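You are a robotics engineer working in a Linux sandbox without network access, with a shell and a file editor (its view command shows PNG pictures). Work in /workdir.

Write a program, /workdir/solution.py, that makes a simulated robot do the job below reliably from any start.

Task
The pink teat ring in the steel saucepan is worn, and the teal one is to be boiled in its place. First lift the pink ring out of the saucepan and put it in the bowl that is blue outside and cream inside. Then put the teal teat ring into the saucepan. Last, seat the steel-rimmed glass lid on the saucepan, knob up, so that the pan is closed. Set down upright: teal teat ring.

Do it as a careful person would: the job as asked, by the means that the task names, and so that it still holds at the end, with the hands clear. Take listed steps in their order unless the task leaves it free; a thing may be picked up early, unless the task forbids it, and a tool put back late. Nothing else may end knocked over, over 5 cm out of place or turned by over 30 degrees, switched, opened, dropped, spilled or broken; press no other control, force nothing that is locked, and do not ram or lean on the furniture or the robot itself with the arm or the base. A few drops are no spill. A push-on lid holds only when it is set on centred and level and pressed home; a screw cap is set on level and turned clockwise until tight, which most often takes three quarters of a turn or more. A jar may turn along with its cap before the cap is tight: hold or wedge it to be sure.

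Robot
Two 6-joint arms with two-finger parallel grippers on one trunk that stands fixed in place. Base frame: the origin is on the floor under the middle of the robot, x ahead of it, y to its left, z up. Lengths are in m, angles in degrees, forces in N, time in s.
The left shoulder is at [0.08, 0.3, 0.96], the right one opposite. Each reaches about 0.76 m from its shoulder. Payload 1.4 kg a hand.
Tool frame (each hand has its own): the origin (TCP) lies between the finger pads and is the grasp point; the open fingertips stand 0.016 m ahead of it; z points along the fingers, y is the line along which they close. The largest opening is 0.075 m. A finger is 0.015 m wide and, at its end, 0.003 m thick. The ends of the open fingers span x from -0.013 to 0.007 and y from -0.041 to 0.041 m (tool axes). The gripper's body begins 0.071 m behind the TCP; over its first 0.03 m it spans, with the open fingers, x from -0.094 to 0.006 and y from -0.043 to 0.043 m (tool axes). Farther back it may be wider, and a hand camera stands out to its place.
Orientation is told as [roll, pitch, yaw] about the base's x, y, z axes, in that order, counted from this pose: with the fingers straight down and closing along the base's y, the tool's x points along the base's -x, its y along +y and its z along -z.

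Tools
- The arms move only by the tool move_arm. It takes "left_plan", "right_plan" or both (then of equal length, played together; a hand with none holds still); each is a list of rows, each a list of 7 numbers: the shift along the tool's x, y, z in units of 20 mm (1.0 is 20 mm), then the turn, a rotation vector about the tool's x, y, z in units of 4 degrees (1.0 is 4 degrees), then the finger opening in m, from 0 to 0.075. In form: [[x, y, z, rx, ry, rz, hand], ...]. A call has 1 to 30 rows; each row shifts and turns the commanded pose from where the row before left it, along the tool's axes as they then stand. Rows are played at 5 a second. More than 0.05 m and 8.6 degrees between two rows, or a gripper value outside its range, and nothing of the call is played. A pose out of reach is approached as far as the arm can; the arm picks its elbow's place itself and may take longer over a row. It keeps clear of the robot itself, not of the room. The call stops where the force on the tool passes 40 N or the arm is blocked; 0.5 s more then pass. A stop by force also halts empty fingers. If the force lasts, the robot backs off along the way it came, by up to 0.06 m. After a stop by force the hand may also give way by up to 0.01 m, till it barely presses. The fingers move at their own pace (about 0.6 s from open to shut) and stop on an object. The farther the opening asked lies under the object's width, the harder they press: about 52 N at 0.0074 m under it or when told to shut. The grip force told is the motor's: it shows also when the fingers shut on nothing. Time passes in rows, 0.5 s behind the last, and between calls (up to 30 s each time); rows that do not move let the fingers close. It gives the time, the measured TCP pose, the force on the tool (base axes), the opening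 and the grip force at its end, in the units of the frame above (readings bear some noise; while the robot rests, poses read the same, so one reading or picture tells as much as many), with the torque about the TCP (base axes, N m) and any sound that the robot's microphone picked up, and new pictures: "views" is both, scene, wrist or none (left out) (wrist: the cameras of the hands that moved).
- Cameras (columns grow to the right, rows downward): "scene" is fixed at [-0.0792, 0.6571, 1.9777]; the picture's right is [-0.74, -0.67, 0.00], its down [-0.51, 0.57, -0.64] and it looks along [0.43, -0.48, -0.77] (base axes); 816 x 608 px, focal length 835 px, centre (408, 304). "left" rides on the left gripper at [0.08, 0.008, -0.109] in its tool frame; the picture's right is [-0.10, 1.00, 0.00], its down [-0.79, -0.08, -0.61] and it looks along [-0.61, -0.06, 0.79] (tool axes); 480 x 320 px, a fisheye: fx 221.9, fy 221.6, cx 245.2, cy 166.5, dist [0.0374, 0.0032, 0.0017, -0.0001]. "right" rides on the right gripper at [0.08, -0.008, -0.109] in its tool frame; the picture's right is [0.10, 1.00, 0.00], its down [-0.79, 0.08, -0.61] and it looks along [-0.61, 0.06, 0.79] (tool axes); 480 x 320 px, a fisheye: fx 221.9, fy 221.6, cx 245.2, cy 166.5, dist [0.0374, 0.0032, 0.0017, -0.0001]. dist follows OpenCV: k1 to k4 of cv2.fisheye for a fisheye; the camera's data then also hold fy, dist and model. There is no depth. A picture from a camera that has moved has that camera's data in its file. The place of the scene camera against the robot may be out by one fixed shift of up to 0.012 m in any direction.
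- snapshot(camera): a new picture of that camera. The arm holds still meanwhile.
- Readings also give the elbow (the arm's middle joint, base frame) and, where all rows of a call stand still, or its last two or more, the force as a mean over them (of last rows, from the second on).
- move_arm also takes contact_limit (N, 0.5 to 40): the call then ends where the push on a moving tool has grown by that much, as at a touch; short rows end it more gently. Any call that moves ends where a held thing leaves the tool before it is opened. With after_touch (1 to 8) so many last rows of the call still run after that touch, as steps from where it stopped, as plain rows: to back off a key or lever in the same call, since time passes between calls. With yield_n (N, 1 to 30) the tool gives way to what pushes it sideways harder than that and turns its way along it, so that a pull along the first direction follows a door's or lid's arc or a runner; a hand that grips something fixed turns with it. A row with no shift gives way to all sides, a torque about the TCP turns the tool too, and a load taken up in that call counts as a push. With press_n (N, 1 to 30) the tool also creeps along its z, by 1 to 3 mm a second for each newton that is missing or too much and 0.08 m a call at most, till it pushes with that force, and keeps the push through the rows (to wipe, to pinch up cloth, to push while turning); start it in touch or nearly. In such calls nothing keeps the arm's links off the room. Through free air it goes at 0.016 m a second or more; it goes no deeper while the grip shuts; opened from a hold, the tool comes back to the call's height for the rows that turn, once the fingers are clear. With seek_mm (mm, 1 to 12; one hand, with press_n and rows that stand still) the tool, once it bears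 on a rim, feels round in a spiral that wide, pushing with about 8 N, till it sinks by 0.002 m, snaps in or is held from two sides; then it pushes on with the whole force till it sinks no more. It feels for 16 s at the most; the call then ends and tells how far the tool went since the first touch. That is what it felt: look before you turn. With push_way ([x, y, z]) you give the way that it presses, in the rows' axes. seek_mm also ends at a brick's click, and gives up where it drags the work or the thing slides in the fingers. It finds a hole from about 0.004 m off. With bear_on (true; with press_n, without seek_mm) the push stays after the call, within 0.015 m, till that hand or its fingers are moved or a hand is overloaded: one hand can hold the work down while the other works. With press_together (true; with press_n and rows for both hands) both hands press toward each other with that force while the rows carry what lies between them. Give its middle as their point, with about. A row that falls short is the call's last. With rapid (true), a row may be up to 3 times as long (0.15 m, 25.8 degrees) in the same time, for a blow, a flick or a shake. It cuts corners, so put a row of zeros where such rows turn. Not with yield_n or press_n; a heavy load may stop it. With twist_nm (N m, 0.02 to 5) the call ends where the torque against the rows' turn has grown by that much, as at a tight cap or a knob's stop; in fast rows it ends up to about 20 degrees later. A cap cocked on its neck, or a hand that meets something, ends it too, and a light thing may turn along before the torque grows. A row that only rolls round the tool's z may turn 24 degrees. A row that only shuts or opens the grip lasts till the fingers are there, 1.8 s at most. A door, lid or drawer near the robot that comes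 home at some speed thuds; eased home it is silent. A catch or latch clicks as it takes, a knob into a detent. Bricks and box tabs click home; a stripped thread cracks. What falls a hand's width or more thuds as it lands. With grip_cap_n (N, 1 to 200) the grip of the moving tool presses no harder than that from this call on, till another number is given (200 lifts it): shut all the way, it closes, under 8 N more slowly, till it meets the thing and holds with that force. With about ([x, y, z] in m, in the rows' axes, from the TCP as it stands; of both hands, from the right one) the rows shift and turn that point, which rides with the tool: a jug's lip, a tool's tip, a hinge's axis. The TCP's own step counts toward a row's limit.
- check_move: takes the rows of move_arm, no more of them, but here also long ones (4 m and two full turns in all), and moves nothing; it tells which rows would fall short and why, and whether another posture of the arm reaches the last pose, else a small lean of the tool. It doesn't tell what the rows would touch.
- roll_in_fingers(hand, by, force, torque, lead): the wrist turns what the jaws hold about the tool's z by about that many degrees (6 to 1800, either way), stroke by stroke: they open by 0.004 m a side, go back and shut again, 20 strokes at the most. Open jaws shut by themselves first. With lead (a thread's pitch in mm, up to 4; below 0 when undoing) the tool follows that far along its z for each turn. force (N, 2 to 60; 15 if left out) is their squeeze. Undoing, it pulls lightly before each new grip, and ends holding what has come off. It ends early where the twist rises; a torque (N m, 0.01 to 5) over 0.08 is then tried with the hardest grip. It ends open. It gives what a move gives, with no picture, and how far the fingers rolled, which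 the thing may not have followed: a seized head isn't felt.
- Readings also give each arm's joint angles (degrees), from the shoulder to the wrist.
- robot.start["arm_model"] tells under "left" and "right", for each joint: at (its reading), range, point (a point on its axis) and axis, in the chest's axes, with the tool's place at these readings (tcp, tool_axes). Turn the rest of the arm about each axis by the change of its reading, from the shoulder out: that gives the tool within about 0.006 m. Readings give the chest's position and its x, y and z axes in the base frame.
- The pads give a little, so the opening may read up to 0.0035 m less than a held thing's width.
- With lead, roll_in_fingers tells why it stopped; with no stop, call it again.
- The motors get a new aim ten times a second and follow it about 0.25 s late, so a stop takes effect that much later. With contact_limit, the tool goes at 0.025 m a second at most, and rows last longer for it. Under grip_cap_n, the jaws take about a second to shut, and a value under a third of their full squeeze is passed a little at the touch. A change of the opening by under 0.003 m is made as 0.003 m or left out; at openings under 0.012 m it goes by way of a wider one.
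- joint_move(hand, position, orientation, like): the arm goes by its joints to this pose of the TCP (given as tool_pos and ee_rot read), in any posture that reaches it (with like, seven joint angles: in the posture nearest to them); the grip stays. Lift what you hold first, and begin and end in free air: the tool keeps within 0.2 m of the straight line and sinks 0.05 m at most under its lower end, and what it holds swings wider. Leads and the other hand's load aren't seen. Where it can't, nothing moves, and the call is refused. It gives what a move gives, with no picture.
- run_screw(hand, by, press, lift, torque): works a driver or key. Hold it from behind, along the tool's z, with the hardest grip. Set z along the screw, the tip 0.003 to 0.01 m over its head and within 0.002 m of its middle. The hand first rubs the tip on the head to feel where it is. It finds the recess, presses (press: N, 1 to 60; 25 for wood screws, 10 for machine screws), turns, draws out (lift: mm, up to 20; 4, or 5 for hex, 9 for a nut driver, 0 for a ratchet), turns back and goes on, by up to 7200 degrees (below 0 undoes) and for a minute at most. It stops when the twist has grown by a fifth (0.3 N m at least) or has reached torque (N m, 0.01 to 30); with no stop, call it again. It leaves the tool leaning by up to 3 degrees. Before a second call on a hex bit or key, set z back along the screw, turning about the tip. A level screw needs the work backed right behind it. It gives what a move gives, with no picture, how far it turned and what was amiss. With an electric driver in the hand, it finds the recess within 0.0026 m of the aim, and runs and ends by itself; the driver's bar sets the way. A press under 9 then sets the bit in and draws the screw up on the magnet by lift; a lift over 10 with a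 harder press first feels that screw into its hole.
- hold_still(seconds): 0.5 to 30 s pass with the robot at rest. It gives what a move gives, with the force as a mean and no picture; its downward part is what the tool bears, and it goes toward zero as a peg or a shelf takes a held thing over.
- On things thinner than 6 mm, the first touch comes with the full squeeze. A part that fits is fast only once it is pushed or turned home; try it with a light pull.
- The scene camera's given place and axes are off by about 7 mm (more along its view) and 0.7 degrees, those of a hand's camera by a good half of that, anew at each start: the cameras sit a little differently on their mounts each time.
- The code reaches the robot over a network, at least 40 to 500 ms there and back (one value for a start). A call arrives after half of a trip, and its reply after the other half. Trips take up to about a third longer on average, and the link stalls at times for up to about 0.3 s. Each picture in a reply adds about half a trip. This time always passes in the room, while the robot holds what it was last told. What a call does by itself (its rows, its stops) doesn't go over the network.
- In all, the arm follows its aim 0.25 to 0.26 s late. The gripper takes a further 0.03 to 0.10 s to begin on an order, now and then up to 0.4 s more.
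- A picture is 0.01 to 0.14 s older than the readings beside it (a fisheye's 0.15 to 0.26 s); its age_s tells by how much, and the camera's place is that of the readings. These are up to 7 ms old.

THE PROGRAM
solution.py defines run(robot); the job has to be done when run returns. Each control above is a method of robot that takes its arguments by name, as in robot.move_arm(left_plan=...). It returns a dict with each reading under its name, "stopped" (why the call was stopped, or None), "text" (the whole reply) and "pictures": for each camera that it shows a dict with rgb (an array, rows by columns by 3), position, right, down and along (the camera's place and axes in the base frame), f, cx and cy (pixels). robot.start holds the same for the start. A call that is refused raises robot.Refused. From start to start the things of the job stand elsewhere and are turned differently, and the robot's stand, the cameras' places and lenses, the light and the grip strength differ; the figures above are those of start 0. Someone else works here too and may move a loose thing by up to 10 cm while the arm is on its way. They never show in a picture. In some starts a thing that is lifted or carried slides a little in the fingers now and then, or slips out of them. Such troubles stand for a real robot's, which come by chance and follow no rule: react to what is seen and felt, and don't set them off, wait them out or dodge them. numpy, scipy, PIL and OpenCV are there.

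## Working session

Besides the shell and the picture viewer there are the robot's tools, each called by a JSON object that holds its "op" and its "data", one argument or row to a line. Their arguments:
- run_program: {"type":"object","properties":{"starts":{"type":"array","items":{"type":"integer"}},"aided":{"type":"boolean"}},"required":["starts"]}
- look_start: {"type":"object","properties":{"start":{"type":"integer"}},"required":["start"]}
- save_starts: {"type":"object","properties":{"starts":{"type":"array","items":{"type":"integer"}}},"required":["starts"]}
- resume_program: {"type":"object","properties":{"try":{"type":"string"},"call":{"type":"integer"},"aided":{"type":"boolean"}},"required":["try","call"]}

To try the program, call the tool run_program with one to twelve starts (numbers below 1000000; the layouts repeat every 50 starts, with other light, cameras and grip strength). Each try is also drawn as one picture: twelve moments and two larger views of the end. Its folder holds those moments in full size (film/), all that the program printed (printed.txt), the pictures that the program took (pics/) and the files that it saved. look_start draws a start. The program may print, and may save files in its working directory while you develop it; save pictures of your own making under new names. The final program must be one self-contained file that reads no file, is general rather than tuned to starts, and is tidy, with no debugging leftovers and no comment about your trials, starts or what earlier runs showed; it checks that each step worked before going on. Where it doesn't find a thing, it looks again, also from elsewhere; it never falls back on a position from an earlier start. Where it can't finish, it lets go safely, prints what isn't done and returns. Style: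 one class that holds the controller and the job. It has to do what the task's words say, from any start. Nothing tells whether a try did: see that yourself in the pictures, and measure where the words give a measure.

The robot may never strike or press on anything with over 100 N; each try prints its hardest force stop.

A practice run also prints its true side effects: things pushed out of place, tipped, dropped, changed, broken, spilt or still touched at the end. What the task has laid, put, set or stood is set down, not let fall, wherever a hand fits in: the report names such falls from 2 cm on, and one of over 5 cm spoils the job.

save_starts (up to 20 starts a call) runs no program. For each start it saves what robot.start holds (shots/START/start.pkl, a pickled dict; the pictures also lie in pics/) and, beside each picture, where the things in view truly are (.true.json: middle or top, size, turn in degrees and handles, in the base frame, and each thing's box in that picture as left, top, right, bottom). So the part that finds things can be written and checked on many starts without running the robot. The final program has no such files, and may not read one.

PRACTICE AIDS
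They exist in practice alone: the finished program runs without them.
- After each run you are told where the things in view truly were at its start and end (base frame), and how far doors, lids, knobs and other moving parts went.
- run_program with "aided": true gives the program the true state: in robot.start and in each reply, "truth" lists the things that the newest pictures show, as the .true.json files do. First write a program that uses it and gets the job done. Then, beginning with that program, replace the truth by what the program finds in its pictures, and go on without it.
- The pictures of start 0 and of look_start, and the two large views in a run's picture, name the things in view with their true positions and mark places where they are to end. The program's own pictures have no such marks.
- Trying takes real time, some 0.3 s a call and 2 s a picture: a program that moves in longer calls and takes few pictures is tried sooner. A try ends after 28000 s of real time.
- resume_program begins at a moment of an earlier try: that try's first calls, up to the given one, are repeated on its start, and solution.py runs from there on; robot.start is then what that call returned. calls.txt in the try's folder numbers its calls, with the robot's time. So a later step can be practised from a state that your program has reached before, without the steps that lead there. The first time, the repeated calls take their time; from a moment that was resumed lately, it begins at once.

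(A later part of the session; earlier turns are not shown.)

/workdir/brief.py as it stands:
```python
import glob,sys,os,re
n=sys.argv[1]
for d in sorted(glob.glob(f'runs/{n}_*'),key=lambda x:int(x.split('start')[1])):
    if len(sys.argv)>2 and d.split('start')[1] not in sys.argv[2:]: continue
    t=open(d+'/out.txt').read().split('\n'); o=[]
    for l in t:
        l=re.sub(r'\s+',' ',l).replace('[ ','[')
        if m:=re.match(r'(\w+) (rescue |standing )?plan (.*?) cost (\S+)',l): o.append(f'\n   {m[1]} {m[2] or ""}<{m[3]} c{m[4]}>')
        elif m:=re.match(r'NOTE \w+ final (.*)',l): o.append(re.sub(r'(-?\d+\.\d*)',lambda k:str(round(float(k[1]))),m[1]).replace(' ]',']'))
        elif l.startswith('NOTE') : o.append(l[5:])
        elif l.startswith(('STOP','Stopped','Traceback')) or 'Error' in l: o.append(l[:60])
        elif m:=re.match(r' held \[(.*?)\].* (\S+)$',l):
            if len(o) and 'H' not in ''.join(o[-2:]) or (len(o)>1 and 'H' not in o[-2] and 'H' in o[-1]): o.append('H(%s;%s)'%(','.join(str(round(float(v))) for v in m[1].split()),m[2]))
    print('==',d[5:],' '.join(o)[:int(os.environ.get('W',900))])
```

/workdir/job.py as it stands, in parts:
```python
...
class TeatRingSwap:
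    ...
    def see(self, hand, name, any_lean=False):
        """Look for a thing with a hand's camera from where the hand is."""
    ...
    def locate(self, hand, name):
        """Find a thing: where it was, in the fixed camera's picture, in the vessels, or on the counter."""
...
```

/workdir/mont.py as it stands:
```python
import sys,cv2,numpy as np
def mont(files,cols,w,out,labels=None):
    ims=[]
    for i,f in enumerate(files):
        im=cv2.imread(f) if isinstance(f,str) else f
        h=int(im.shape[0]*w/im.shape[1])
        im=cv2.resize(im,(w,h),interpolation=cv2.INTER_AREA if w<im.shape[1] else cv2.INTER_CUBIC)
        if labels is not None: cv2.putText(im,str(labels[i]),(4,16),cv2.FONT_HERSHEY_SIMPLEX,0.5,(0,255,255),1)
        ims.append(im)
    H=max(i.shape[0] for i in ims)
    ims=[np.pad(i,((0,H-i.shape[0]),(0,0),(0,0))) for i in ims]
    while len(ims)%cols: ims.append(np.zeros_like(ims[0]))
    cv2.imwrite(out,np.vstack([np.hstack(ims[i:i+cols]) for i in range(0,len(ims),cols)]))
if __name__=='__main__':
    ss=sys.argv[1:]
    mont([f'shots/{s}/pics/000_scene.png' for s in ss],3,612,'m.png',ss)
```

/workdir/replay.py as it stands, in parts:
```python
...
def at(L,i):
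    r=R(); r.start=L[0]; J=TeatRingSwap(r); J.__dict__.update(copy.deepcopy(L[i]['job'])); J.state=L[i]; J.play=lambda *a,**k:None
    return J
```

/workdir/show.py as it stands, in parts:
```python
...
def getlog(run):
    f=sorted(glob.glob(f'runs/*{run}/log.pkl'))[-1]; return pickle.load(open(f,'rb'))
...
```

```bash
cd /workdir; W=700 python brief.py 027 | tr -d '\n' | sed 's/==/\n==/g; s/   / /g'
```

```text
== 027_start600  pink <0.0 42.0 0.0 c9.3> [1 0 2] H(1,-1,8;0.0099) H(1,0,8;0.0099)  teal <0.0 68.0 -40.0 c49.2> [0 3 3] [0 3 0] H(2,-2,8;0.0127) H(3,-1,9;0.0096)  lid <0.0 36.0 0.0 c3.6> [2 -1 2] H(3,0,8;0.04) H(3,0,8;0.04)
== 027_start601  pink <0.0 22.0 0.0 c2.3> [0 0 2] H(4,0,8;0.0098) H(3,0,9;0.0099)  teal <0.0 38.0 0.0 c4.9>  teal <0.0 40.0 0.0 c5.3> [4 -2 1] [0 -2 -1] H(0,0,6;0.0106) H(0,0,8;0.0106)  lid <0.0 38.0 0.0 c3.8> [-6 -2 2] [1 0 1] H(5,0,8;0.04) H(4,0,8;0.04)
== 027_start602  pink <0.0 34.0 0.0 c3.4> [-6 0 -2] [2 0 -3] H(3,0,3;0.01) H(3,0,2;0.01)  teal <-20.0 48.0 0.0 c13.3> [0 1 1] H(1,0,6;0.01) H(1,0,6;0.01)  lid <0.0 30.0 0.0 c3.0> [-2 1 3] H(1,0,9;0.04) H(1,0,9;0.04)
== 027_start603  pink <0.0 34.0 0.0 c3.4> [0 2 1] H(0,0,9;0.0106) H(0,0,8;0.0106)  teal <0.0 46.0 0.0 c10.6> [-4 -1 3] [3 -1 0] [2 -1 -1] H(0,0,6;0.0103) H(0,1,7;0.0103)  lid <0.0 28.0 0.0 c2.8> [-6 1 0] [2 0 0] H(4,0,6;0.0403) H(4,0,6;0.0403)
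== 027_start604  pink <0.0 28.0 0.0 c2.8> [1 -1 3] H(2,0,8;0.0101) H(2,0,8;0.0101)  teal <0.0 44.0 0.0 c10.4> [-4 -2 2] [2 -1 0] H(0,0,5;0.0105) H(-1,0,5;0.0105)  lid <0.0 34.0 0.0 c3.4> [-8 -1 1] [1 -1 -1] H(2,0,6;0.0403) H(2,0,6;0.0403)
== 027_start605  pink <0.0 40.0 0.0 c7.7> [-1 -2 3] H(-2,0,8;0.0108) H(-2,-1,7;0.0108)  teal <0.0 50.0 0.0 c11.0> [-2 -1 3] H(0,-1,8;0.0101) H(-1,0,9;0.0101)  lid <0.0 38.0 0.0 c3.8> [3 0 3] [2 0 0] H(3,0,6;0.04) H(5,0,9;0.0398)
== 027_start607  pink <0.0 32.0 0.0 c3.3> [-2 2 4] [4 1 0] [2 0 -1] H(4,0,2;0.0096) H(4,0,4;0.009)  teal <0.0 56.0 0.0 c11.6>  teal <0.0 36.0 0.0 c3.6> [-2 -2 1] H(0,0,8;0.0109) H(0,0,7;0.0109)  lid <0.0 48.0 0.0 c4.8> [-6 0 2] [3 0 0] [2 0 0] H(2,0,7;0.04) H(2,0,7;0.04)
== 027_start608  pink <0.0 24.0 0.0 c2.4> [1 -2 1] H(2,0,5;0.0106) H(1,0,6;0.0106)  teal <0.0 60.0 0.0 c12.9>  teal <0.0 62.0 5.0 c14.0> [-5 2 1] [-6 1 -1] [2 1 -2] H(1,0,3;0.0099) H(0,-1,8;0.0095)  lid <0.0 44.0 0.0 c4.4> [2 0 1] H(5,0,7;0.0403) H(5,0,7;0.0403)
== 027_start609  pink <0.0 34.0 0.0 c3.4> [2 0 3] H(4,0,7;0.0099) H(4,0,7;0.0099)  teal <0.0 58.0 0.0 c11.8> [-10 0 6] [3 -1 0] [0 0 -2] H(-3,-1,3;0.0105) H(-4,-1,6;0.0105)  lid <0.0 32.0 0.0 c3.2> [2 0 4] [3 1 2] H(2,0,7;0.0401) H(2,0,6;0.0401)
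== 027_start610  pink <0.0 34.0 0.0 c3.4> [1 2 2] H(3,0,9;0.0101) H(4,0,8;0.0101)  teal <0.0 30.0 0.0 c3.0> [2 -3 2] [0 -1 0] H(1,0,6;0.0106) H(0,0,9;0.0106)  lid <0.0 26.0 0.0 c2.6> [-3 0 2] H(-3,0,7;0.0403) H(-3,0,7;0.0403)
== 027_start611  pink <0.0 28.0 0.0 c2.8> [1 0 3] H(2,0,7;0.0107) H(2,0,7;0.0107)  teal <0.0 42.0 0.0 c8.3> [-2 0 4] [4 -1 -1] [2 0 -1] H(1,0,5;0.0104) H(0,0,7;0.0104)  lid <0.0 34.0 0.0 c3.4> [-2 -2 1] H(0,0,8;0.0403) H(0,0,8;0.0403)
== 027_start612  pink <0.0 22.0 0.0 c2.4> [1 0 1] H(-1,0,4;0.011) H(0,0,3;0.0109)  teal <0.0 48.0 0.0 c10.8> [3 2 6] [-5 2 -4] [0 0 -5]  teal <0.0 48.0 0.0 c10.8> [-3 1 3] [-1 1 -1] H(-1,-1,2;0.0104) H(-2,-1,6;0.0104)  lid <0.0 38.0 0.0 c3.8> [-3 0 1] H(-3,0,7;0.0403) H(-3,0,7;0.0403)
```

{"op": "run_program", "data": {
  "starts": [613,614,615,616,617,618,619,620,621,622,623,624],
  "aided": true
}}

```text
start 613: the program ran to its end; ended at 199 s after 115 calls; force stops 0; side effects: none; picture: runs/028_start613/film.png
truly, at the start (base frame, m): teat ring middle [0.55, 0.03, 0.881], turned -90.0 degrees; cereal bowl middle [0.541, -0.344, 0.884], turned -93.0 degrees; teat ring middle [0.782, 0.23, 0.876], turned -57.0 degrees; saucepan middle [0.633, 0.03, 0.899], turned 0.0 degrees; saucepan lid middle [0.548, 0.348, 0.879], turned 71.0 degrees; top drawer middle [0.599, 0.197, 0.706], slid to 0.0 (shut 0.0, open 0.38); kitchen scale tare button middle [0.682, -0.379, 0.869], slid to -0.0 (shut 0.0, open 0.002); kitchen scale middle [0.765, -0.32, 0.859], turned -87.0 degrees; teat cover middle [0.687, 0.583, 0.875], turned -90.0 degrees; pan cupboard left door middle [0.419, -0.286, 0.454], turned to 0.0 degrees (shut 0.0, open 100.0)
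truly, at the end (base frame, m): teat ring middle [0.543, -0.347, 0.884], turned -130.0 degrees; cereal bowl middle [0.541, -0.344, 0.884], turned -93.0 degrees; teat ring middle [0.541, 0.035, 0.881], turned -68.0 degrees; saucepan middle [0.633, 0.03, 0.899], turned 0.0 degrees; saucepan lid middle [0.551, 0.029, 0.966], turned 38.0 degrees
truly, parts that move: top drawer slides from 0 (shut) to 380 (open) mm: 0 at the start, 0 to 0 on the way, 0 at the end; kitchen scale tare button slides from 0 (shut) to 2 (open) mm: -0 at the start, -0 to -0 on the way, -0 at the end; pan cupboard left door turns from 0 (shut) to 100 (open) degrees: 0 at the start, 0 to 0 on the way, 0 at the end; microwave door turns from 0 (shut) to 100 (open) degrees: 0 at the start, 0 to 0 on the way, 0 at the end; kettle switch turns from 0 (shut) to 14 (open) degrees: 0 at the start, 0 to 0 on the way, 0 at the end; kettle lid turns from 0 (shut) to 85 (open) degrees: -0 at the start, -0 to -0 on the way, -0 at the end

start 614: the program ran to its end; ended at 207 s after 148 calls; force stops 0; side effects: none; picture: runs/028_start614/film.png
truly, at the start (base frame, m): teat ring middle [0.5, 0.03, 0.881], turned -90.0 degrees; cereal bowl middle [0.404, -0.194, 0.884], turned -144.0 degrees; teat ring middle [0.607, 0.184, 0.876], turned 157.0 degrees; saucepan middle [0.583, 0.03, 0.899], turned 0.0 degrees; saucepan lid middle [0.453, 0.355, 0.879], turned -10.0 degrees; kitchen scale middle [0.715, -0.32, 0.859], turned -87.0 degrees; top drawer middle [0.549, 0.197, 0.706], slid to 0.0 (shut 0.0, open 0.38); measuring jug middle [0.83, -0.197, 0.922], turned -90.0 degrees; microwave door middle [0.668, -0.634, 0.991], turned to 0.0 degrees (shut 0.0, open 100.0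); teat cover middle [0.637, 0.583, 0.875], turned -90.0 degrees; pan cupboard left door middle [0.369, -0.286, 0.454], turned to 0.0 degrees (shut 0.0, open 100.0)
truly, at the end (base frame, m): teat ring middle [0.402, -0.195, 0.884], turned -111.0 degrees; cereal bowl middle [0.404, -0.194, 0.884], turned -144.0 degrees; teat ring middle [0.503, 0.031, 0.881], turned 138.0 degrees; saucepan middle [0.583, 0.03, 0.899], turned 0.0 degrees; saucepan lid middle [0.5, 0.029, 0.965], turned -57.0 degrees; kitchen scale tare button middle [0.632, -0.379, 0.869], slid to -0.0 (shut 0.0, open 0.002)
truly, parts that move: top drawer slides from 0 (shut) to 380 (open) mm: 0 at the start, 0 to 0 on the way, 0 at the end; microwave door turns from 0 (shut) to 100 (open) degrees: 0 at the start, 0 to 0 on the way, 0 at the end; pan cupboard left door turns from 0 (shut) to 100 (open) degrees: 0 at the start, 0 to 0 on the way, 0 at the end; kitchen scale tare button slides from 0 (shut) to 2 (open) mm: -0 at the start, -0 to -0 on the way, -0 at the end; middle drawer slides from 0 (shut) to 380 (open) mm: 0 at the start, 0 to 0 on the way, 0 at the end; kettle lid turns from 0 (shut) to 85 (open) degrees: -0 at the start, -0 to -0 on the way, -0 at the end

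start 615: the program ran to its end; ended at 215 s after 140 calls; force stops 0; side effects: none; picture: runs/028_start615/film.png
truly, at the start (base frame, m): teat ring middle [0.5, -0.02, 0.881], turned -90.0 degrees; cereal bowl middle [0.459, -0.295, 0.884], turned -97.0 degrees; teat ring middle [0.576, 0.129, 0.876], turned -101.0 degrees; saucepan middle [0.583, -0.02, 0.899], turned 0.0 degrees; saucepan lid middle [0.434, 0.3, 0.879], turned 128.0 degrees; top drawer middle [0.549, 0.147, 0.706], slid to 0.0 (shut 0.0, open 0.38); kitchen scale tare button middle [0.632, -0.429, 0.869], slid to -0.0 (shut 0.0, open 0.002); teat cover middle [0.637, 0.533, 0.875], turned -90.0 degrees; kitchen scale middle [0.715, -0.37, 0.859], turned -87.0 degrees; pan cupboard left door middle [0.369, -0.336, 0.454], turned to 0.0 degrees (shut 0.0, open 100.0)
truly, at the end (base frame, m): teat ring middle [0.459, -0.298, 0.884], turned -123.0 degrees; cereal bowl middle [0.459, -0.295, 0.884], turned -97.0 degrees; teat ring middle [0.5, -0.016, 0.881], turned -117.0 degrees; saucepan middle [0.583, -0.02, 0.899], turned 0.0 degrees; saucepan lid middle [0.5, -0.019, 0.965], turned 96.0 degrees; kitchen scale tare button middle [0.632, -0.429, 0.869], slid to -0.0 (shut 0.0, open 0.002)
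truly, parts that move: top drawer slides from 0 (shut) to 380 (open) mm: 0 at the start, 0 to 0 on the way, 0 at the end; kitchen scale tare button slides from 0 (shut) to 2 (open) mm: -0 at the start, -0 to -0 on the way, -0 at the end; pan cupboard left door turns from 0 (shut) to 100 (open) degrees: 0 at the start, 0 to 0 on the way, 0 at the end; microwave door turns from 0 (shut) to 100 (open) degrees: 0 at the start, 0 to 0 on the way, 0 at the end; middle drawer slides from 0 (shut) to 380 (open) mm: 0 at the start, 0 to 0 on the way, 0 at the end

start 616: the program ran to its end; ended at 171 s after 120 calls; force stops 0; side effects: none; picture: runs/028_start616/film.png
truly, at the start (base frame, m): teat ring middle [0.5, -0.02, 0.881], turned -90.0 degrees; cereal bowl middle [0.411, -0.275, 0.884], turned -88.0 degrees; teat ring middle [0.686, 0.114, 0.876], turned 167.0 degrees; saucepan middle [0.583, -0.02, 0.899], turned 0.0 degrees; saucepan lid middle [0.57, 0.29, 0.879], turned 29.0 degrees; kitchen scale middle [0.715, -0.37, 0.859], turned -87.0 degrees; top drawer middle [0.549, 0.147, 0.706], slid to 0.0 (shut 0.0, open 0.38); teat cover middle [0.637, 0.533, 0.875], turned -90.0 degrees; measuring jug middle [0.83, -0.247, 0.922], turned -90.0 degrees; spare teat cover middle [0.8, 0.2, 0.875], turned -90.0 degrees; microwave door middle [0.668, -0.684, 0.991], turned to 0.0 degrees (shut 0.0, open 100.0); kettle base middle [0.86, -0.04, 0.861], turned -90.0 degrees; pan cupboard left door middle [0.369, -0.336, 0.454], turned to 0.0 degrees (shut 0.0, open 100.0)
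truly, at the end (base frame, m): teat ring middle [0.414, -0.275, 0.884], turned -118.0 degrees; cereal bowl middle [0.411, -0.275, 0.884], turned -88.0 degrees; teat ring middle [0.5, -0.016, 0.881], turned 148.0 degrees; saucepan middle [0.583, -0.02, 0.899], turned 0.0 degrees; saucepan lid middle [0.501, -0.02, 0.965], turned -7.0 degrees; kitchen scale tare button middle [0.632, -0.429, 0.869], slid to -0.0 (shut 0.0, open 0.002)
truly, parts that move: top drawer slides from 0 (shut) to 380 (open) mm: 0 at the start, 0 to 0 on the way, 0 at the end; microwave door turns from 0 (shut) to 100 (open) degrees: 0 at the start, 0 to 0 on the way, 0 at the end; pan cupboard left door turns from 0 (shut) to 100 (open) degrees: 0 at the start, 0 to 0 on the way, 0 at the end; kitchen scale tare button slides from 0 (shut) to 2 (open) mm: -0 at the start, -0 to -0 on the way, -0 at the end; kettle switch turns from 0 (shut) to 14 (open) degrees: 0 at the start, 0 to 0 on the way, 0 at the end; middle drawer slides from 0 (shut) to 380 (open) mm: 0 at the start, 0 to 0 on the way, 0 at the end; kettle lid turns from 0 (shut) to 85 (open) degrees: -0 at the start, -0 to -0 on the way, -0 at the end

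start 617: the program ran to its end; ended at 225 s after 117 calls; force stops 0; side effects: none; picture: runs/028_start617/film.png
truly, at the start (base frame, m): teat ring middle [0.55, -0.02, 0.881], turned -90.0 degrees; cereal bowl middle [0.492, -0.274, 0.884], turned -97.0 degrees; teat ring middle [0.762, 0.122, 0.876], turned -16.0 degrees; saucepan middle [0.633, -0.02, 0.899], turned 0.0 degrees; saucepan lid middle [0.642, 0.286, 0.879], turned -6.0 degrees; top drawer middle [0.599, 0.147, 0.706], slid to 0.0 (shut 0.0, open 0.38); teat cover middle [0.687, 0.533, 0.875], turned -90.0 degrees; kitchen scale tare button middle [0.682, -0.429, 0.869], slid to -0.0 (shut 0.0, open 0.002); pan cupboard left door middle [0.419, -0.336, 0.454], turned to 0.0 degrees (shut 0.0, open 100.0)
truly, at the end (base frame, m): teat ring middle [0.492, -0.273, 0.884], turned -116.0 degrees; cereal bowl middle [0.492, -0.274, 0.884], turned -97.0 degrees; teat ring middle [0.541, -0.012, 0.881], turned -48.0 degrees; saucepan middle [0.633, -0.02, 0.899], turned 0.0 degrees; saucepan lid middle [0.551, -0.02, 0.965], turned -35.0 degrees
truly, parts that move: top drawer slides from 0 (shut) to 380 (open) mm: 0 at the start, 0 to 0 on the way, 0 at the end; kitchen scale tare button slides from 0 (shut) to 2 (open) mm: -0 at the start, -0 to -0 on the way, -0 at the end; pan cupboard left door turns from 0 (shut) to 100 (open) degrees: 0 at the start, 0 to 0 on the way, 0 at the end; kettle switch turns from 0 (shut) to 14 (open) degrees: 0 at the start, 0 to 0 on the way, 0 at the end; kettle lid turns from 0 (shut) to 85 (open) degrees: -0 at the start, -0 to -0 on the way, -0 at the end

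start 618: the program ran to its end; ended at 195 s after 123 calls; force stops 0; side effects: none; picture: runs/028_start618/film.png
truly, at the start (base frame, m): teat ring middle [0.55, 0.08, 0.881], turned -90.0 degrees; cereal bowl middle [0.499, -0.203, 0.884], turned 50.0 degrees; teat ring middle [0.595, 0.273, 0.876], turned 167.0 degrees; saucepan middle [0.633, 0.08, 0.899], turned 0.0 degrees; saucepan lid middle [0.555, 0.436, 0.879], turned 156.0 degrees; top drawer middle [0.599, 0.247, 0.706], slid to 0.0 (shut 0.0, open 0.38); kitchen scale tare button middle [0.682, -0.329, 0.869], slid to -0.0 (shut 0.0, open 0.002); teat cover middle [0.687, 0.633, 0.875], turned -90.0 degrees; pan cupboard left door middle [0.419, -0.236, 0.454], turned to 0.0 degrees (shut 0.0, open 100.0)
truly, at the end (base frame, m): teat ring middle [0.503, -0.199, 0.884], turned -116.0 degrees; cereal bowl middle [0.499, -0.203, 0.884], turned 50.0 degrees; teat ring middle [0.549, 0.084, 0.881], turned 149.0 degrees; saucepan middle [0.633, 0.08, 0.899], turned 0.0 degrees; saucepan lid middle [0.55, 0.08, 0.965], turned 114.0 degrees
truly, parts that move: top drawer slides from 0 (shut) to 380 (open) mm: 0 at the start, 0 to 0 on the way, 0 at the end; kitchen scale tare button slides from 0 (shut) to 2 (open) mm: -0 at the start, -0 to -0 on the way, -0 at the end; pan cupboard left door turns from 0 (shut) to 100 (open) degrees: 0 at the start, 0 to 0 on the way, 0 at the end; microwave door turns from 0 (shut) to 100 (open) degrees: 0 at the start, 0 to 0 on the way, 0 at the end; middle drawer slides from 0 (shut) to 380 (open) mm: 0 at the start, 0 to 0 on the way, 0 at the end; kettle switch turns from 0 (shut) to 14 (open) degrees: 0 at the start, 0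 to 0 on the way, 0 at the end; kettle lid turns from 0 (shut) to 85 (open) degrees: -0 at the start, -0 to -0 on the way, -0 at the end

start 619: the program ran to its end; ended at 175 s after 113 calls; force stops 0; side effects: none; picture: runs/028_start619/film.png
truly, at the start (base frame, m): teat ring middle [0.5, 0.03, 0.881], turned -90.0 degrees; cereal bowl middle [0.444, -0.274, 0.884], turned 165.0 degrees; teat ring middle [0.726, 0.257, 0.876], turned -18.0 degrees; saucepan middle [0.583, 0.03, 0.899], turned 0.0 degrees; saucepan lid middle [0.403, 0.251, 0.879], turned -107.0 degrees; top drawer middle [0.549, 0.197, 0.706], slid to 0.0 (shut 0.0, open 0.38); kitchen scale tare button middle [0.632, -0.379, 0.869], slid to -0.0 (shut 0.0, open 0.002); kitchen scale middle [0.715, -0.32, 0.859], turned -87.0 degrees; pan cupboard left door middle [0.369, -0.286, 0.454], turned to 0.0 degrees (shut 0.0, open 100.0); teat cover middle [0.637, 0.583, 0.875], turned -90.0 degrees
truly, at the end (base frame, m): teat ring middle [0.445, -0.274, 0.884], turned -123.0 degrees; cereal bowl middle [0.444, -0.274, 0.884], turned 165.0 degrees; teat ring middle [0.499, 0.036, 0.881], turned -48.0 degrees; saucepan middle [0.583, 0.03, 0.899], turned 0.0 degrees; saucepan lid middle [0.5, 0.029, 0.965], turned -131.0 degrees; kitchen scale tare button middle [0.632, -0.379, 0.869], slid to -0.0 (shut 0.0, open 0.002)
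truly, parts that move: top drawer slides from 0 (shut) to 380 (open) mm: 0 at the start, 0 to 0 on the way, 0 at the end; kitchen scale tare button slides from 0 (shut) to 2 (open) mm: -0 at the start, -0 to -0 on the way, -0 at the end; pan cupboard left door turns from 0 (shut) to 100 (open) degrees: 0 at the start, 0 to 0 on the way, 0 at the end; microwave door turns from 0 (shut) to 100 (open) degrees: 0 at the start, 0 to 0 on the way, 0 at the end; kettle switch turns from 0 (shut) to 14 (open) degrees: 0 at the start, 0 to 0 on the way, 0 at the end; kettle lid turns from 0 (shut) to 85 (open) degrees: -0 at the start, -0 to -0 on the way, -0 at the end

start 620: the program ran to its end; ended at 187 s after 110 calls; force stops 0; side effects: none; picture: runs/028_start620/film.png
truly, at the start (base frame, m): teat ring middle [0.5, -0.02, 0.881], turned -90.0 degrees; cereal bowl middle [0.446, -0.213, 0.884], turned 97.0 degrees; teat ring middle [0.674, 0.182, 0.876], turned 111.0 degrees; saucepan middle [0.583, -0.02, 0.899], turned 0.0 degrees; saucepan lid middle [0.454, 0.291, 0.879], turned 139.0 degrees; top drawer middle [0.549, 0.147, 0.706], slid to 0.0 (shut 0.0, open 0.38); teat cover middle [0.637, 0.533, 0.875], turned -90.0 degrees; kitchen scale middle [0.715, -0.37, 0.859], turned -87.0 degrees; pan cupboard left door middle [0.369, -0.336, 0.454], turned to 0.0 degrees (shut 0.0, open 100.0)
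truly, at the end (base frame, m): teat ring middle [0.445, -0.214, 0.884], turned -111.0 degrees; cereal bowl middle [0.446, -0.213, 0.884], turned 97.0 degrees; teat ring middle [0.498, -0.02, 0.881], turned 88.0 degrees; saucepan middle [0.583, -0.02, 0.899], turned 0.0 degrees; saucepan lid middle [0.499, -0.022, 0.966], turned 105.0 degrees
truly, parts that move: top drawer slides from 0 (shut) to 380 (open) mm: 0 at the start, 0 to 0 on the way, 0 at the end; pan cupboard left door turns from 0 (shut) to 100 (open) degrees: 0 at the start, 0 to 0 on the way, 0 at the end; kitchen scale tare button slides from 0 (shut) to 2 (open) mm: -0 at the start, -0 to -0 on the way, -0 at the end; kettle switch turns from 0 (shut) to 14 (open) degrees: 0 at the start, 0 to 0 on the way, 0 at the end; middle drawer slides from 0 (shut) to 380 (open) mm: 0 at the start, 0 to 0 on the way, 0 at the end

start 621: the program ran to its end; ended at 181 s after 112 calls; force stops 0; side effects: none; picture: runs/028_start621/film.png
truly, at the start (base frame, m): teat ring middle [0.55, 0.03, 0.881], turned -90.0 degrees; cereal bowl middle [0.441, -0.197, 0.884], turned -170.0 degrees; teat ring middle [0.742, 0.216, 0.876], turned -175.0 degrees; saucepan middle [0.633, 0.03, 0.899], turned 0.0 degrees; saucepan lid middle [0.485, 0.308, 0.879], turned -31.0 degrees; top drawer middle [0.599, 0.197, 0.706], slid to 0.0 (shut 0.0, open 0.38); kitchen scale tare button middle [0.682, -0.379, 0.869], slid to -0.0 (shut 0.0, open 0.002); teat cover middle [0.687, 0.583, 0.875], turned -90.0 degrees; pan cupboard left door middle [0.419, -0.286, 0.454], turned to 0.0 degrees (shut 0.0, open 100.0)
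truly, at the end (base frame, m): teat ring middle [0.443, -0.197, 0.884], turned -109.0 degrees; cereal bowl middle [0.441, -0.197, 0.884], turned -170.0 degrees; teat ring middle [0.549, 0.029, 0.881], turned 163.0 degrees; saucepan middle [0.633, 0.03, 0.899], turned 0.0 degrees; saucepan lid middle [0.55, 0.029, 0.965], turned -61.0 degrees
truly, parts that move: top drawer slides from 0 (shut) to 380 (open) mm: 0 at the start, 0 to 0 on the way, 0 at the end; kitchen scale tare button slides from 0 (shut) to 2 (open) mm: -0 at the start, -0 to -0 on the way, -0 at the end; pan cupboard left door turns from 0 (shut) to 100 (open) degrees: 0 at the start, 0 to 0 on the way, 0 at the end; kettle switch turns from 0 (shut) to 14 (open) degrees: 0 at the start, 0 to 0 on the way, 0 at the end; middle drawer slides from 0 (shut) to 380 (open) mm: 0 at the start, 0 to 0 on the way, 0 at the end

start 622: the program ran to its end; ended at 211 s after 137 calls; force stops 0; side effects: none; picture: runs/028_start622/film.png
truly, at the start (base frame, m): teat ring middle [0.5, 0.03, 0.881], turned -90.0 degrees; cereal bowl middle [0.441, -0.229, 0.884], turned 51.0 degrees; teat ring middle [0.735, 0.177, 0.876], turned -55.0 degrees; saucepan middle [0.583, 0.03, 0.899], turned 0.0 degrees; saucepan lid middle [0.42, 0.279, 0.879], turned -119.0 degrees; top drawer middle [0.549, 0.197, 0.706], slid to 0.0 (shut 0.0, open 0.38); kitchen scale tare button middle [0.632, -0.379, 0.869], slid to -0.0 (shut 0.0, open 0.002); kitchen scale middle [0.715, -0.32, 0.859], turned -87.0 degrees; teat cover middle [0.637, 0.583, 0.875], turned -90.0 degrees; pan cupboard left door middle [0.369, -0.286, 0.454], turned to 0.0 degrees (shut 0.0, open 100.0)
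truly, at the end (base frame, m): teat ring middle [0.443, -0.229, 0.884], turned -114.0 degrees; cereal bowl middle [0.441, -0.229, 0.884], turned 51.0 degrees; teat ring middle [0.498, 0.031, 0.881], turned -76.0 degrees; saucepan middle [0.583, 0.03, 0.899], turned 0.0 degrees; saucepan lid middle [0.501, 0.03, 0.966], turned -143.0 degrees
truly, parts that move: top drawer slides from 0 (shut) to 380 (open) mm: 0 at the start, 0 to 0 on the way, 0 at the end; kitchen scale tare button slides from 0 (shut) to 2 (open) mm: -0 at the start, -0 to -0 on the way, -0 at the end; pan cupboard left door turns from 0 (shut) to 100 (open) degrees: 0 at the start, 0 to 0 on the way, 0 at the end; kettle switch turns from 0 (shut) to 14 (open) degrees: 0 at the start, 0 to 0 on the way, 0 at the end

start 623: the program ran to its end; ended at 196 s after 114 calls; force stops 0; side effects: none; picture: runs/028_start623/film.png
truly, at the start (base frame, m): teat ring middle [0.5, 0.03, 0.881], turned -90.0 degrees; cereal bowl middle [0.458, -0.209, 0.884], turned -170.0 degrees; teat ring middle [0.71, 0.21, 0.876], turned 90.0 degrees; saucepan middle [0.583, 0.03, 0.899], turned 0.0 degrees; saucepan lid middle [0.42, 0.27, 0.879], turned 23.0 degrees; top drawer middle [0.549, 0.197, 0.706], slid to 0.0 (shut 0.0, open 0.38); kitchen scale tare button middle [0.632, -0.379, 0.869], slid to -0.0 (shut 0.0, open 0.002); kitchen scale middle [0.715, -0.32, 0.859], turned -87.0 degrees; teat cover middle [0.637, 0.583, 0.875], turned -90.0 degrees; pan cupboard left door middle [0.369, -0.286, 0.454], turned to 0.0 degrees (shut 0.0, open 100.0)
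truly, at the end (base frame, m): teat ring middle [0.461, -0.209, 0.884], turned -118.0 degrees; cereal bowl middle [0.458, -0.209, 0.884], turned -170.0 degrees; teat ring middle [0.5, 0.036, 0.881], turned 66.0 degrees; saucepan middle [0.583, 0.03, 0.899], turned 0.0 degrees; saucepan lid middle [0.5, 0.031, 0.965], turned -4.0 degrees; kitchen scale tare button middle [0.632, -0.379, 0.869], slid to -0.0 (shut 0.0, open 0.002)
truly, parts that move: top drawer slides from 0 (shut) to 380 (open) mm: 0 at the start, 0 to 0 on the way, 0 at the end; kitchen scale tare button slides from 0 (shut) to 2 (open) mm: -0 at the start, -0 to -0 on the way, -0 at the end; pan cupboard left door turns from 0 (shut) to 100 (open) degrees: 0 at the start, 0 to 0 on the way, 0 at the end; kettle switch turns from 0 (shut) to 14 (open) degrees: 0 at the start, 0 to 0 on the way, 0 at the end; middle drawer slides from 0 (shut) to 380 (open) mm: 0 at the start, 0 to 0 on the way, 0 at the end

start 624: the program ran to its end; ended at 194 s after 121 calls; force stops 0; side effects: none; picture: runs/028_start624/film.png
truly, at the start (base frame, m): teat ring middle [0.55, 0.03, 0.881], turned -90.0 degrees; cereal bowl middle [0.477, -0.199, 0.884], turned -6.0 degrees; teat ring middle [0.777, 0.219, 0.876], turned -149.0 degrees; saucepan middle [0.633, 0.03, 0.899], turned 0.0 degrees; saucepan lid middle [0.55, 0.374, 0.879], turned 86.0 degrees; top drawer middle [0.599, 0.197, 0.706], slid to 0.0 (shut 0.0, open 0.38); kitchen scale tare button middle [0.682, -0.379, 0.869], slid to -0.0 (shut 0.0, open 0.002); teat cover middle [0.687, 0.583, 0.875], turned -90.0 degrees; pan cupboard left door middle [0.419, -0.286, 0.454], turned to 0.0 degrees (shut 0.0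, open 100.0)
truly, at the end (base frame, m): teat ring middle [0.478, -0.199, 0.884], turned -111.0 degrees; cereal bowl middle [0.477, -0.199, 0.884], turned -6.0 degrees; teat ring middle [0.545, 0.04, 0.881], turned -159.0 degrees; saucepan middle [0.633, 0.03, 0.899], turned 0.0 degrees; saucepan lid middle [0.551, 0.03, 0.965], turned 47.0 degrees
truly, parts that move: top drawer slides from 0 (shut) to 380 (open) mm: 0 at the start, 0 to 0 on the way, 0 at the end; kitchen scale tare button slides from 0 (shut) to 2 (open) mm: -0 at the start, -0 to -0 on the way, -0 at the end; pan cupboard left door turns from 0 (shut) to 100 (open) degrees: 0 at the start, 0 to 0 on the way, 0 at the end; kettle switch turns from 0 (shut) to 14 (open) degrees: 0 at the start, 0 to 0 on the way, 0 at the end; kettle lid turns from 0 (shut) to 85 (open) degrees: -0 at the start, -0 to -0 on the way, -0 at the end
```

```bash
cd /workdir; W=900 python brief.py 028 614 615 616 617 618 622 624 | tr -d '\n' | sed 's/==/\n==/g; s/   / /g'; echo; grep -h "^locate" runs/027_*/out.txt runs/028_*/out.txt | grep False | cut -c1-30 | sort | uniq -c; for d in runs/027_* runs/028_*; do n=$(grep -c "^locate.*False" $d/out.txt); [ $n -gt 0 ] && echo $d $n; done
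```

```text
== 028_start614  pink <0.0 28.0 0.0 c2.8> [-2 1 2] H(1,0,6;0.0109) H(3,0,5;0.0106)  teal <0.0 30.0 0.0 c3.0> [0 -1 0] H(4,0,6;0.0089) H(4,0,6;0.0089)  lid <0.0 34.0 0.0 c3.4> [-6 1 1] [0 0 0] H(2,0,6;0.0403) STOPPED 98 stopped in row 8 (left hand): the held thing left lost lid  lid <0.0 34.0 0.0 c3.4> [-2 2 2] H(-4,0,8;0.0403) STOPPED 117 stopped in row 7 (left hand): the held thing lef lost lid  lid <0.0 34.0 0.0 c3.4> [-2 1 2] H(-2,0,8;0.0403) H(-3,0,8;0.0403)
== 028_start615  pink <0.0 24.0 0.0 c2.4> [-7 4 -1] [4 1 -2] [3 -1 -2] H(1,0,7;0.0105) H(0,0,7;0.0105)  teal <0.0 28.0 0.0 c2.8> [-1 -2 2] H(2,0,8;0.0105) H(2,0,6;0.0105)  lid <0.0 40.0 0.0 c4.0> [-3 0 2] [-2 0 1] H(0,0,8;0.0403) H(0,0,7;0.0403)  lid <0.0 38.0 0.0 c3.8> [-2 -1 2] H(-2,0,8;0.0403) H(-3,0,8;0.0403)
== 028_start616  pink <0.0 26.0 0.0 c2.6> [0 -2 2] H(1,0,7;0.0105) H(1,0,6;0.0105)  teal <0.0 48.0 0.0 c10.8>  teal <0.0 50.0 0.0 c11.0> [-5 -1 3] [3 -1 -1] [2 0 -1] H(1,0,5;0.0099) H(1,0,6;0.0099)  lid <0.0 40.0 0.0 c4.0> [2 -1 4] [2 0 0] H(2,0,6;0.0403) H(2,0,6;0.0403)
== 028_start617  pink <0.0 32.0 0.0 c3.2> [0 -1 4] [0 -1 0] H(-1,0,6;0.0109) H(0,0,6;0.0102)  teal <10.0 64.0 -25.0 c33.0>  teal <0.0 66.0 -35.0 c36.7> [-2 -1 3] H(3,-2,9;0.0105) H(3,-1,12;0.0099)  lid <0.0 48.0 0.0 c4.8> [2 0 2] H(5,0,8;0.0401) H(7,1,9;0.0398)
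== 028_start618  pink <0.0 40.0 0.0 c6.2> [2 1 2] H(0,0,6;0.0108) H(1,0,6;0.0103)  teal <0.0 26.0 0.0 c2.6>  teal <0.0 26.0 0.0 c2.6> [5 2 1] [3 1 2] [1 0 2] H(-3,0,8;0.0108) H(-3,0,8;0.0108)  lid <0.0 36.0 0.0 c3.7> [0 0 3] H(3,0,10;0.04) H(3,0,10;0.04)
== 028_start622  pink <0.0 30.0 0.0 c3.0> [0 1 4]  pink <0.0 30.0 0.0 c3.0>  pink <0.0 34.0 10.0 c5.7> [2 -1 3] H(3,0,9;0.0102) H(3,0,9;0.0102)  teal <0.0 56.0 0.0 c11.6> [-6 1 4] [4 -1 -2] [0 -1 -3] H(-1,0,5;0.0102) H(-1,0,8;0.0102)  lid <0.0 32.0 0.0 c3.4> [-2 1 1] H(-1,0,8;0.0403) H(2,0,10;0.0399)
== 028_start624  pink <0.0 36.0 0.0 c3.6> [-1 0 1] H(4,0,8;0.01) H(4,0,8;0.01)  teal <0.0 62.0 5.0 c16.5>  teal <-10.0 68.0 30.0 c31.9> [-3 3 2] H(0,0,11;0.0112) H(0,0,13;0.01)  lid <0.0 38.0 0.0 c3.8> [1 -1 4] [3 -1 0] H(2,0,6;0.04) H(2,0,6;0.04)
      4 locate teal 0.0 False s0.00 [-
runs/027_start608 1
runs/028_start613 1
runs/028_start617 1
runs/028_start624 1
```

```bash
cd /workdir && sed -n '/^lid plan/,$p' runs/028_start615/out.txt | cut -c1-150 | head -60; echo ------; sed -n '/^pink plan/,/^pink release/p' runs/028_start622/out.txt | cut -c1-150 | head -50
```

```text
lid plan 0.0 40.0 0.0 cost 4.0 reach 0.1829 room 0.0531
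lid 0.07 True s0.88 [ 0.6 -1.8 -0.4] [0. 0. 1.] err [0.3 0.9 4.3]
lid 0.042 True s0.75 [-0.1 -1.1  0.5] [0. 0. 1.] err [ 1.   0.5 -0.1]
lid 0.018 True s0.59 [ 0.5 -0.4  0.4] [0. 0. 1.] err [-0.5 -0.5 -1.5]
lid 0.002 True s0.68 [-0.5  0.1  0.3] [0. 0. 1.] err [-2.8 -0.2 -2.5]
NOTE lid final [-3.4  0.2  1.8]
lid 0.0 True s0.63 [ 0.4 -0.2  0. ] [0. 0. 1.] err [-2.1 -0.6 -0.8]
NOTE lid final [-2.5  0.4  1. ]
  held [ 0.2 -0.1  7.6] [-37.6  -0.3 -42.8] s0.53 0.0403
  held [ 0.1 -0.   7.4] [-36.8  -0.3 -43.5] s0.66 0.0403
lid release 0.0 40.0 0.0 cost 0.0 reach 0.0196 room 0.0616 off 0.3
lid release 0.0 40.0 0.0 cost 0.0 reach 0.0196 room 0.0616 off 0.3
  held not seen
put 0.05 True s0.99 [-1.8  1.3 -0.6] err [3.4 5.7 6.8]
down 0.028 err [  1.6  -1.2 -10. ]
down 0.012 err [0.6 0.  2.4]
down -0.003 err [ 2.1  1.2 13.4]
down -0.003 err [ 3.7  1.1 12.5]
locate lid 0.0 True s0.63 [ 8.1 12.8  3.5] [-0.03 -0.09  1.  ]
locate lid 0.0 True s0.71 [ 0.1 -0.   0. ] [-0.03 -0.09  1.  ]
check lid [ 8.1 12.8  3.5] 5.6
lid plan 0.0 38.0 0.0 cost 3.8 reach 0.0372 room 0.0625
lid 0.07 True s0.69 [-0.1 -1.9 -1.3] [-0.03 -0.09  1.  ] err [ 2.2  0.3 -3.6]
lid 0.042 True s0.72 [-0.1 -0.4  0.4] [-0.03 -0.1   0.99] err [-3.   1.7 15. ]
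lid 0.018 True s0.78 [1.4 0.5 0.7] [-0.03 -0.09  1.  ] err [ 1.  -2.3  3.6]
lid 0.002 True s0.73 [ 0.2 -0.9  0.3] [-0.03 -0.09  1.  ] err [-0.5  1.4 -1.2]
NOTE lid final [-2.2 -1.4  2.2]
  held [-2.5  0.   7.9] [-36.3   0.3 -43.9] s0.66 0.0403
  held [-2.6  0.2  7.9] [-36.2   0.4 -44. ] s0.68 0.0403
lid release 0.0 40.0 0.0 cost 0.1 reach 0.0325 room 0.0603 off 0.7
lid release 0.0 40.0 0.0 cost 0.1 reach 0.0325 room 0.0603 off 0.7
  held [-2.5  0.1  7.8] [-36.3   0.4 -44. ] s0.68 0.0403
put 0.05 True s1.07 [3.7 0.4 1.6] err [  0.1  -1.  -15.6]
down 0.028 err [-1.   2.   5.4]
down 0.012 err [ 1.9 -1.4 -2.1]
down -0.003 err [ 0.8 -1.4  5.2]
down -0.003 err [ 1.  -0.5  4.7]
locate lid 0.0 True s0.74 [ 0.1  1.  -1.2] [ 0.01 -0.01  1.  ]
check lid [ 0.1  1.  -1.2] 0.6
------
pink plan 0.0 30.0 0.0 cost 3.0 reach 0.0185 room 0.0237
pink 0.07 True s1.07 [-0.1 -1.8  0.7] [0. 0. 1.] err [-1.6 -0.4 -1. ]
pink 0.042 True s1.02 [0.4 0.9 0.4] [0. 0. 1.] err [-3.  -1.6 -0.1]
pink 0.018 False s0.00 [-0.2  0.9  0.3] [0. 0. 1.] err [-0.7 -0.1  0.1]
pink 0.002 False s0.00 [-0.1  0.3  0.4] [0. 0. 1.] err [ 0.1 -0.3  1.5]
NOTE pink final [0.1 0.6 3.5]
pink 0.0 True s0.59 [89.1 94.4  0.2] [0. 0. 1.] err [ 0.6  0.4 -0.9]
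locate pink 0.0 True s1.11 [-90.5 -96.1  -0.2] [0. 0. 1.]
locate pink 0.0 True s1.11 [ 1.4  1.3 -2. ] [0. 0. 1.]
check pink [ 60.5 255.1  -1.2] 0.0
pink plan 0.0 30.0 0.0 cost 3.0 reach 0.0182 room 0.0235
pink 0.07 True s1.10 [ 0.2 -1.8  0.6] [0. 0. 1.] err [ 0.1 -0.3  4.8]
pink 0.042 True s1.12 [ 3.7 31.5  0.1] [0. 0. 1.] err [-0.6 -1.8 -2.3]
locate pink 0.0 True s1.14 [-1.2  0.1 -0.5] [0. 0. 1.]
check pink [ 63.2 284.9  -0.9] 0.0
pink plan 0.0 34.0 10.0 cost 5.7 reach 0.0197 room 0.0163
pink 0.07 True s1.10 [-0.7  0.8  0.1] [0. 0. 1.] err [-0.4  1.9  0.3]
pink 0.042 True s1.13 [ 0.1 -0.1  0.8] [0. 0. 1.] err [-2.7 -1.3 -3.2]
pink 0.018 True s1.13 [-0.3 -0.6  0.6] [0. 0. 1.] err [-1.6 -0.9 -0.8]
pink 0.002 True s1.14 [ 0.3  0.2 -0. ] [0. 0. 1.] err [1.  1.4 1.7]
NOTE pink final [ 1.9 -0.9  3.2]
  held not seen
  held [3.2 0.1 9.2] [-31.6   4.2 -47.3] s0.96 0.0102
pink release 0.0 34.0 5.0 cost 0.1 reach 0.1493 room 0.0293 off 1.4
```

```bash
cd /workdir && cat t_dbg.py; cat replay.py; cat show.py; python - <<'E'
from show import getlog
L=getlog('028_start622')
for i,e in enumerate(L[:45]):
    if e.get('pictures'): print(i,e['call'],e.get('stack'))
E
```

```text
from replay import *
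import sys,pics
items=[]
for a in sys.argv[2:]:
    run,i=a.split(':'); i=int(i); L=getlog(run); nm=sys.argv[1]; h='right' if nm=='pink' else 'left'
    J=at(L,i); J.trace=[]; J.dbg=0; blobs=[]; f=J.fit_ring
    def spy(view,blob,*a,**k):
        r=f(view,blob,*a,**k); blobs.append((view,blob,r)); return r
    J.fit_ring=spy
    if L[i]['call']=='snapshot': v=J.make_view(L[i]['pictures']['scene']); ok=J.spot(v,nm); rgb=L[i]['pictures']['scene']['rgb']
    else: ok=J.see(h,nm,True); rgb=L[i]['pictures'][h]['rgb']
    print(a,ok,J.trace[:3])
    if not blobs: continue
    v,b,(foot,ax,ov)=blobs[0]; r,c=np.nonzero(b); c0,r0=int(c.mean()),int(r.mean()); n=max(25,int(np.ptp(c)*.8))
    M=np.array([[200/n,0,200-(c0+.5)*200/n],[0,200/n,200-(r0+.5)*200/n]])
    for im in ((((rgb[:,:,::-1]/255.)**.7)*255).astype(np.uint8),(np.dstack([b,b,v['clear']*.3+b*.7])*255).astype(np.uint8)):
        im=cv2.warpAffine(im,M,(400,400))
        for rr,z in ((.023,0),(.0205,.0175),(.012,.028),(.006,.047)):
            cv2.polylines(im,[(project(v,foot+(circle(40)*rr+UP*z)@swing(UP,ax).T)@M[:,:2]+M[:,2]).astype(np.int32)],True,(0,255,0),1)
        items.append((im,a[-8:]))
pics.out(items,6,260)
import pickle,copy,numpy as np
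from job import *
from show import getlog
class R: pass
def at(L,i):
    r=R(); r.start=L[0]; J=TeatRingSwap(r); J.__dict__.update(copy.deepcopy(L[i]['job'])); J.state=L[i]; J.play=lambda *a,**k:None
    return J
import sys,pickle,glob,numpy as np,cv2
from mont import mont
def getlog(run):
    f=sorted(glob.glob(f'runs/*{run}/log.pkl'))[-1]; return pickle.load(open(f,'rb'))
if __name__=='__main__':
    L=getlog(sys.argv[1]); a=int(sys.argv[2]); b=int(sys.argv[3]); w=int(sys.argv[4]) if len(sys.argv)>4 else 400
    ims=[];lab=[]
    for i,e in enumerate(L):
        if a<=i<=b:
            for c,p in (e.get('pictures') or {}).items():
                if c=='scene': continue
                ims.append((((p['rgb'][:250,:,::-1]/255.)**.75)*255).astype(np.uint8).copy()); lab.append(f"{i} {c[0]} "+'>'.join(e.get('stack',[])[-5:-2]))
    mont(ims,4 if w<=400 else 3,w,'m1.png',lab)
0 start None
5 snapshot ['run', 'prepare', 'survey', 'overview']
7 move_arm ['run', 'prepare', 'fit_mount', 'look', 'play']
10 move_arm ['run', 'prepare', 'fit_mount', 'look', 'play']
13 move_arm ['run', 'clear_pan', 'locate', 'confirm', 'see', 'look', 'play']
14 move_arm ['run', 'clear_pan', 'locate', 'confirm', 'see', 'look', 'play']
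16 move_arm ['run', 'clear_pan', 'locate', 'confirm', 'see', 'look', 'play']
17 move_arm ['run', 'clear_pan', 'locate', 'confirm', 'see', 'look', 'play']
19 move_arm ['run', 'clear_pan', 'transfer', 'locate', 'confirm', 'see', 'look', 'play']
22 move_arm ['run', 'clear_pan', 'transfer', 'pick', 'approach', 'see', 'look', 'play']
24 move_arm ['run', 'clear_pan', 'transfer', 'pick', 'approach', 'see', 'look', 'play']
26 move_arm ['run', 'clear_pan', 'transfer', 'pick', 'approach', 'see', 'look', 'play']
28 move_arm ['run', 'clear_pan', 'transfer', 'pick', 'approach', 'see', 'look', 'play']
30 move_arm ['run', 'clear_pan', 'transfer', 'pick', 'approach', 'see', 'look', 'play']
34 move_arm ['run', 'clear_pan', 'transfer', 'locate', 'confirm', 'see', 'look', 'play']
35 move_arm ['run', 'clear_pan', 'transfer', 'locate', 'confirm', 'see', 'look', 'play']
38 move_arm ['run', 'clear_pan', 'transfer', 'pick', 'approach', 'see', 'look', 'play']
40 move_arm ['run', 'clear_pan', 'transfer', 'pick', 'approach', 'see', 'look', 'play']
44 move_arm ['run', 'clear_pan', 'transfer', 'locate', 'confirm', 'see', 'look', 'play']
```

```bash
cd /workdir && python show.py 028_start622 24 40 400; python - <<'E'
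from replay import *
L=getlog('028_start622'); J=at(L,30); J.trace=[]; print(J.place); print(J.see('right','pink'),J.trace,J.place)
E
```

```text
{'bowl': array([ 0.44370178, -0.23040639,  0.84375445]), 'pan': array([0.50503536, 0.02565504, 0.84758601]), 'lid': array([0.41830168, 0.28815884, 0.85114203]), 'teal': array([0.73591196, 0.1907182 , 0.84992945]), 'pink': array([0.50411039, 0.0250177 , 0.85255562])}
True [(0, 145, 0.71, -0.91, 0, 0.25), (0, 145, 0.71, -0.91, 0, 0.25)] {'bowl': array([ 0.44370178, -0.23040639,  0.84375445]), 'pan': array([0.50503536, 0.02565504, 0.84758601]), 'lid': array([0.41830168, 0.28815884, 0.85114203]), 'teal': array([0.73591196, 0.1907182 , 0.84992945]), 'pink': array([0.59325822, 0.11945867, 0.8527834 ])}
```

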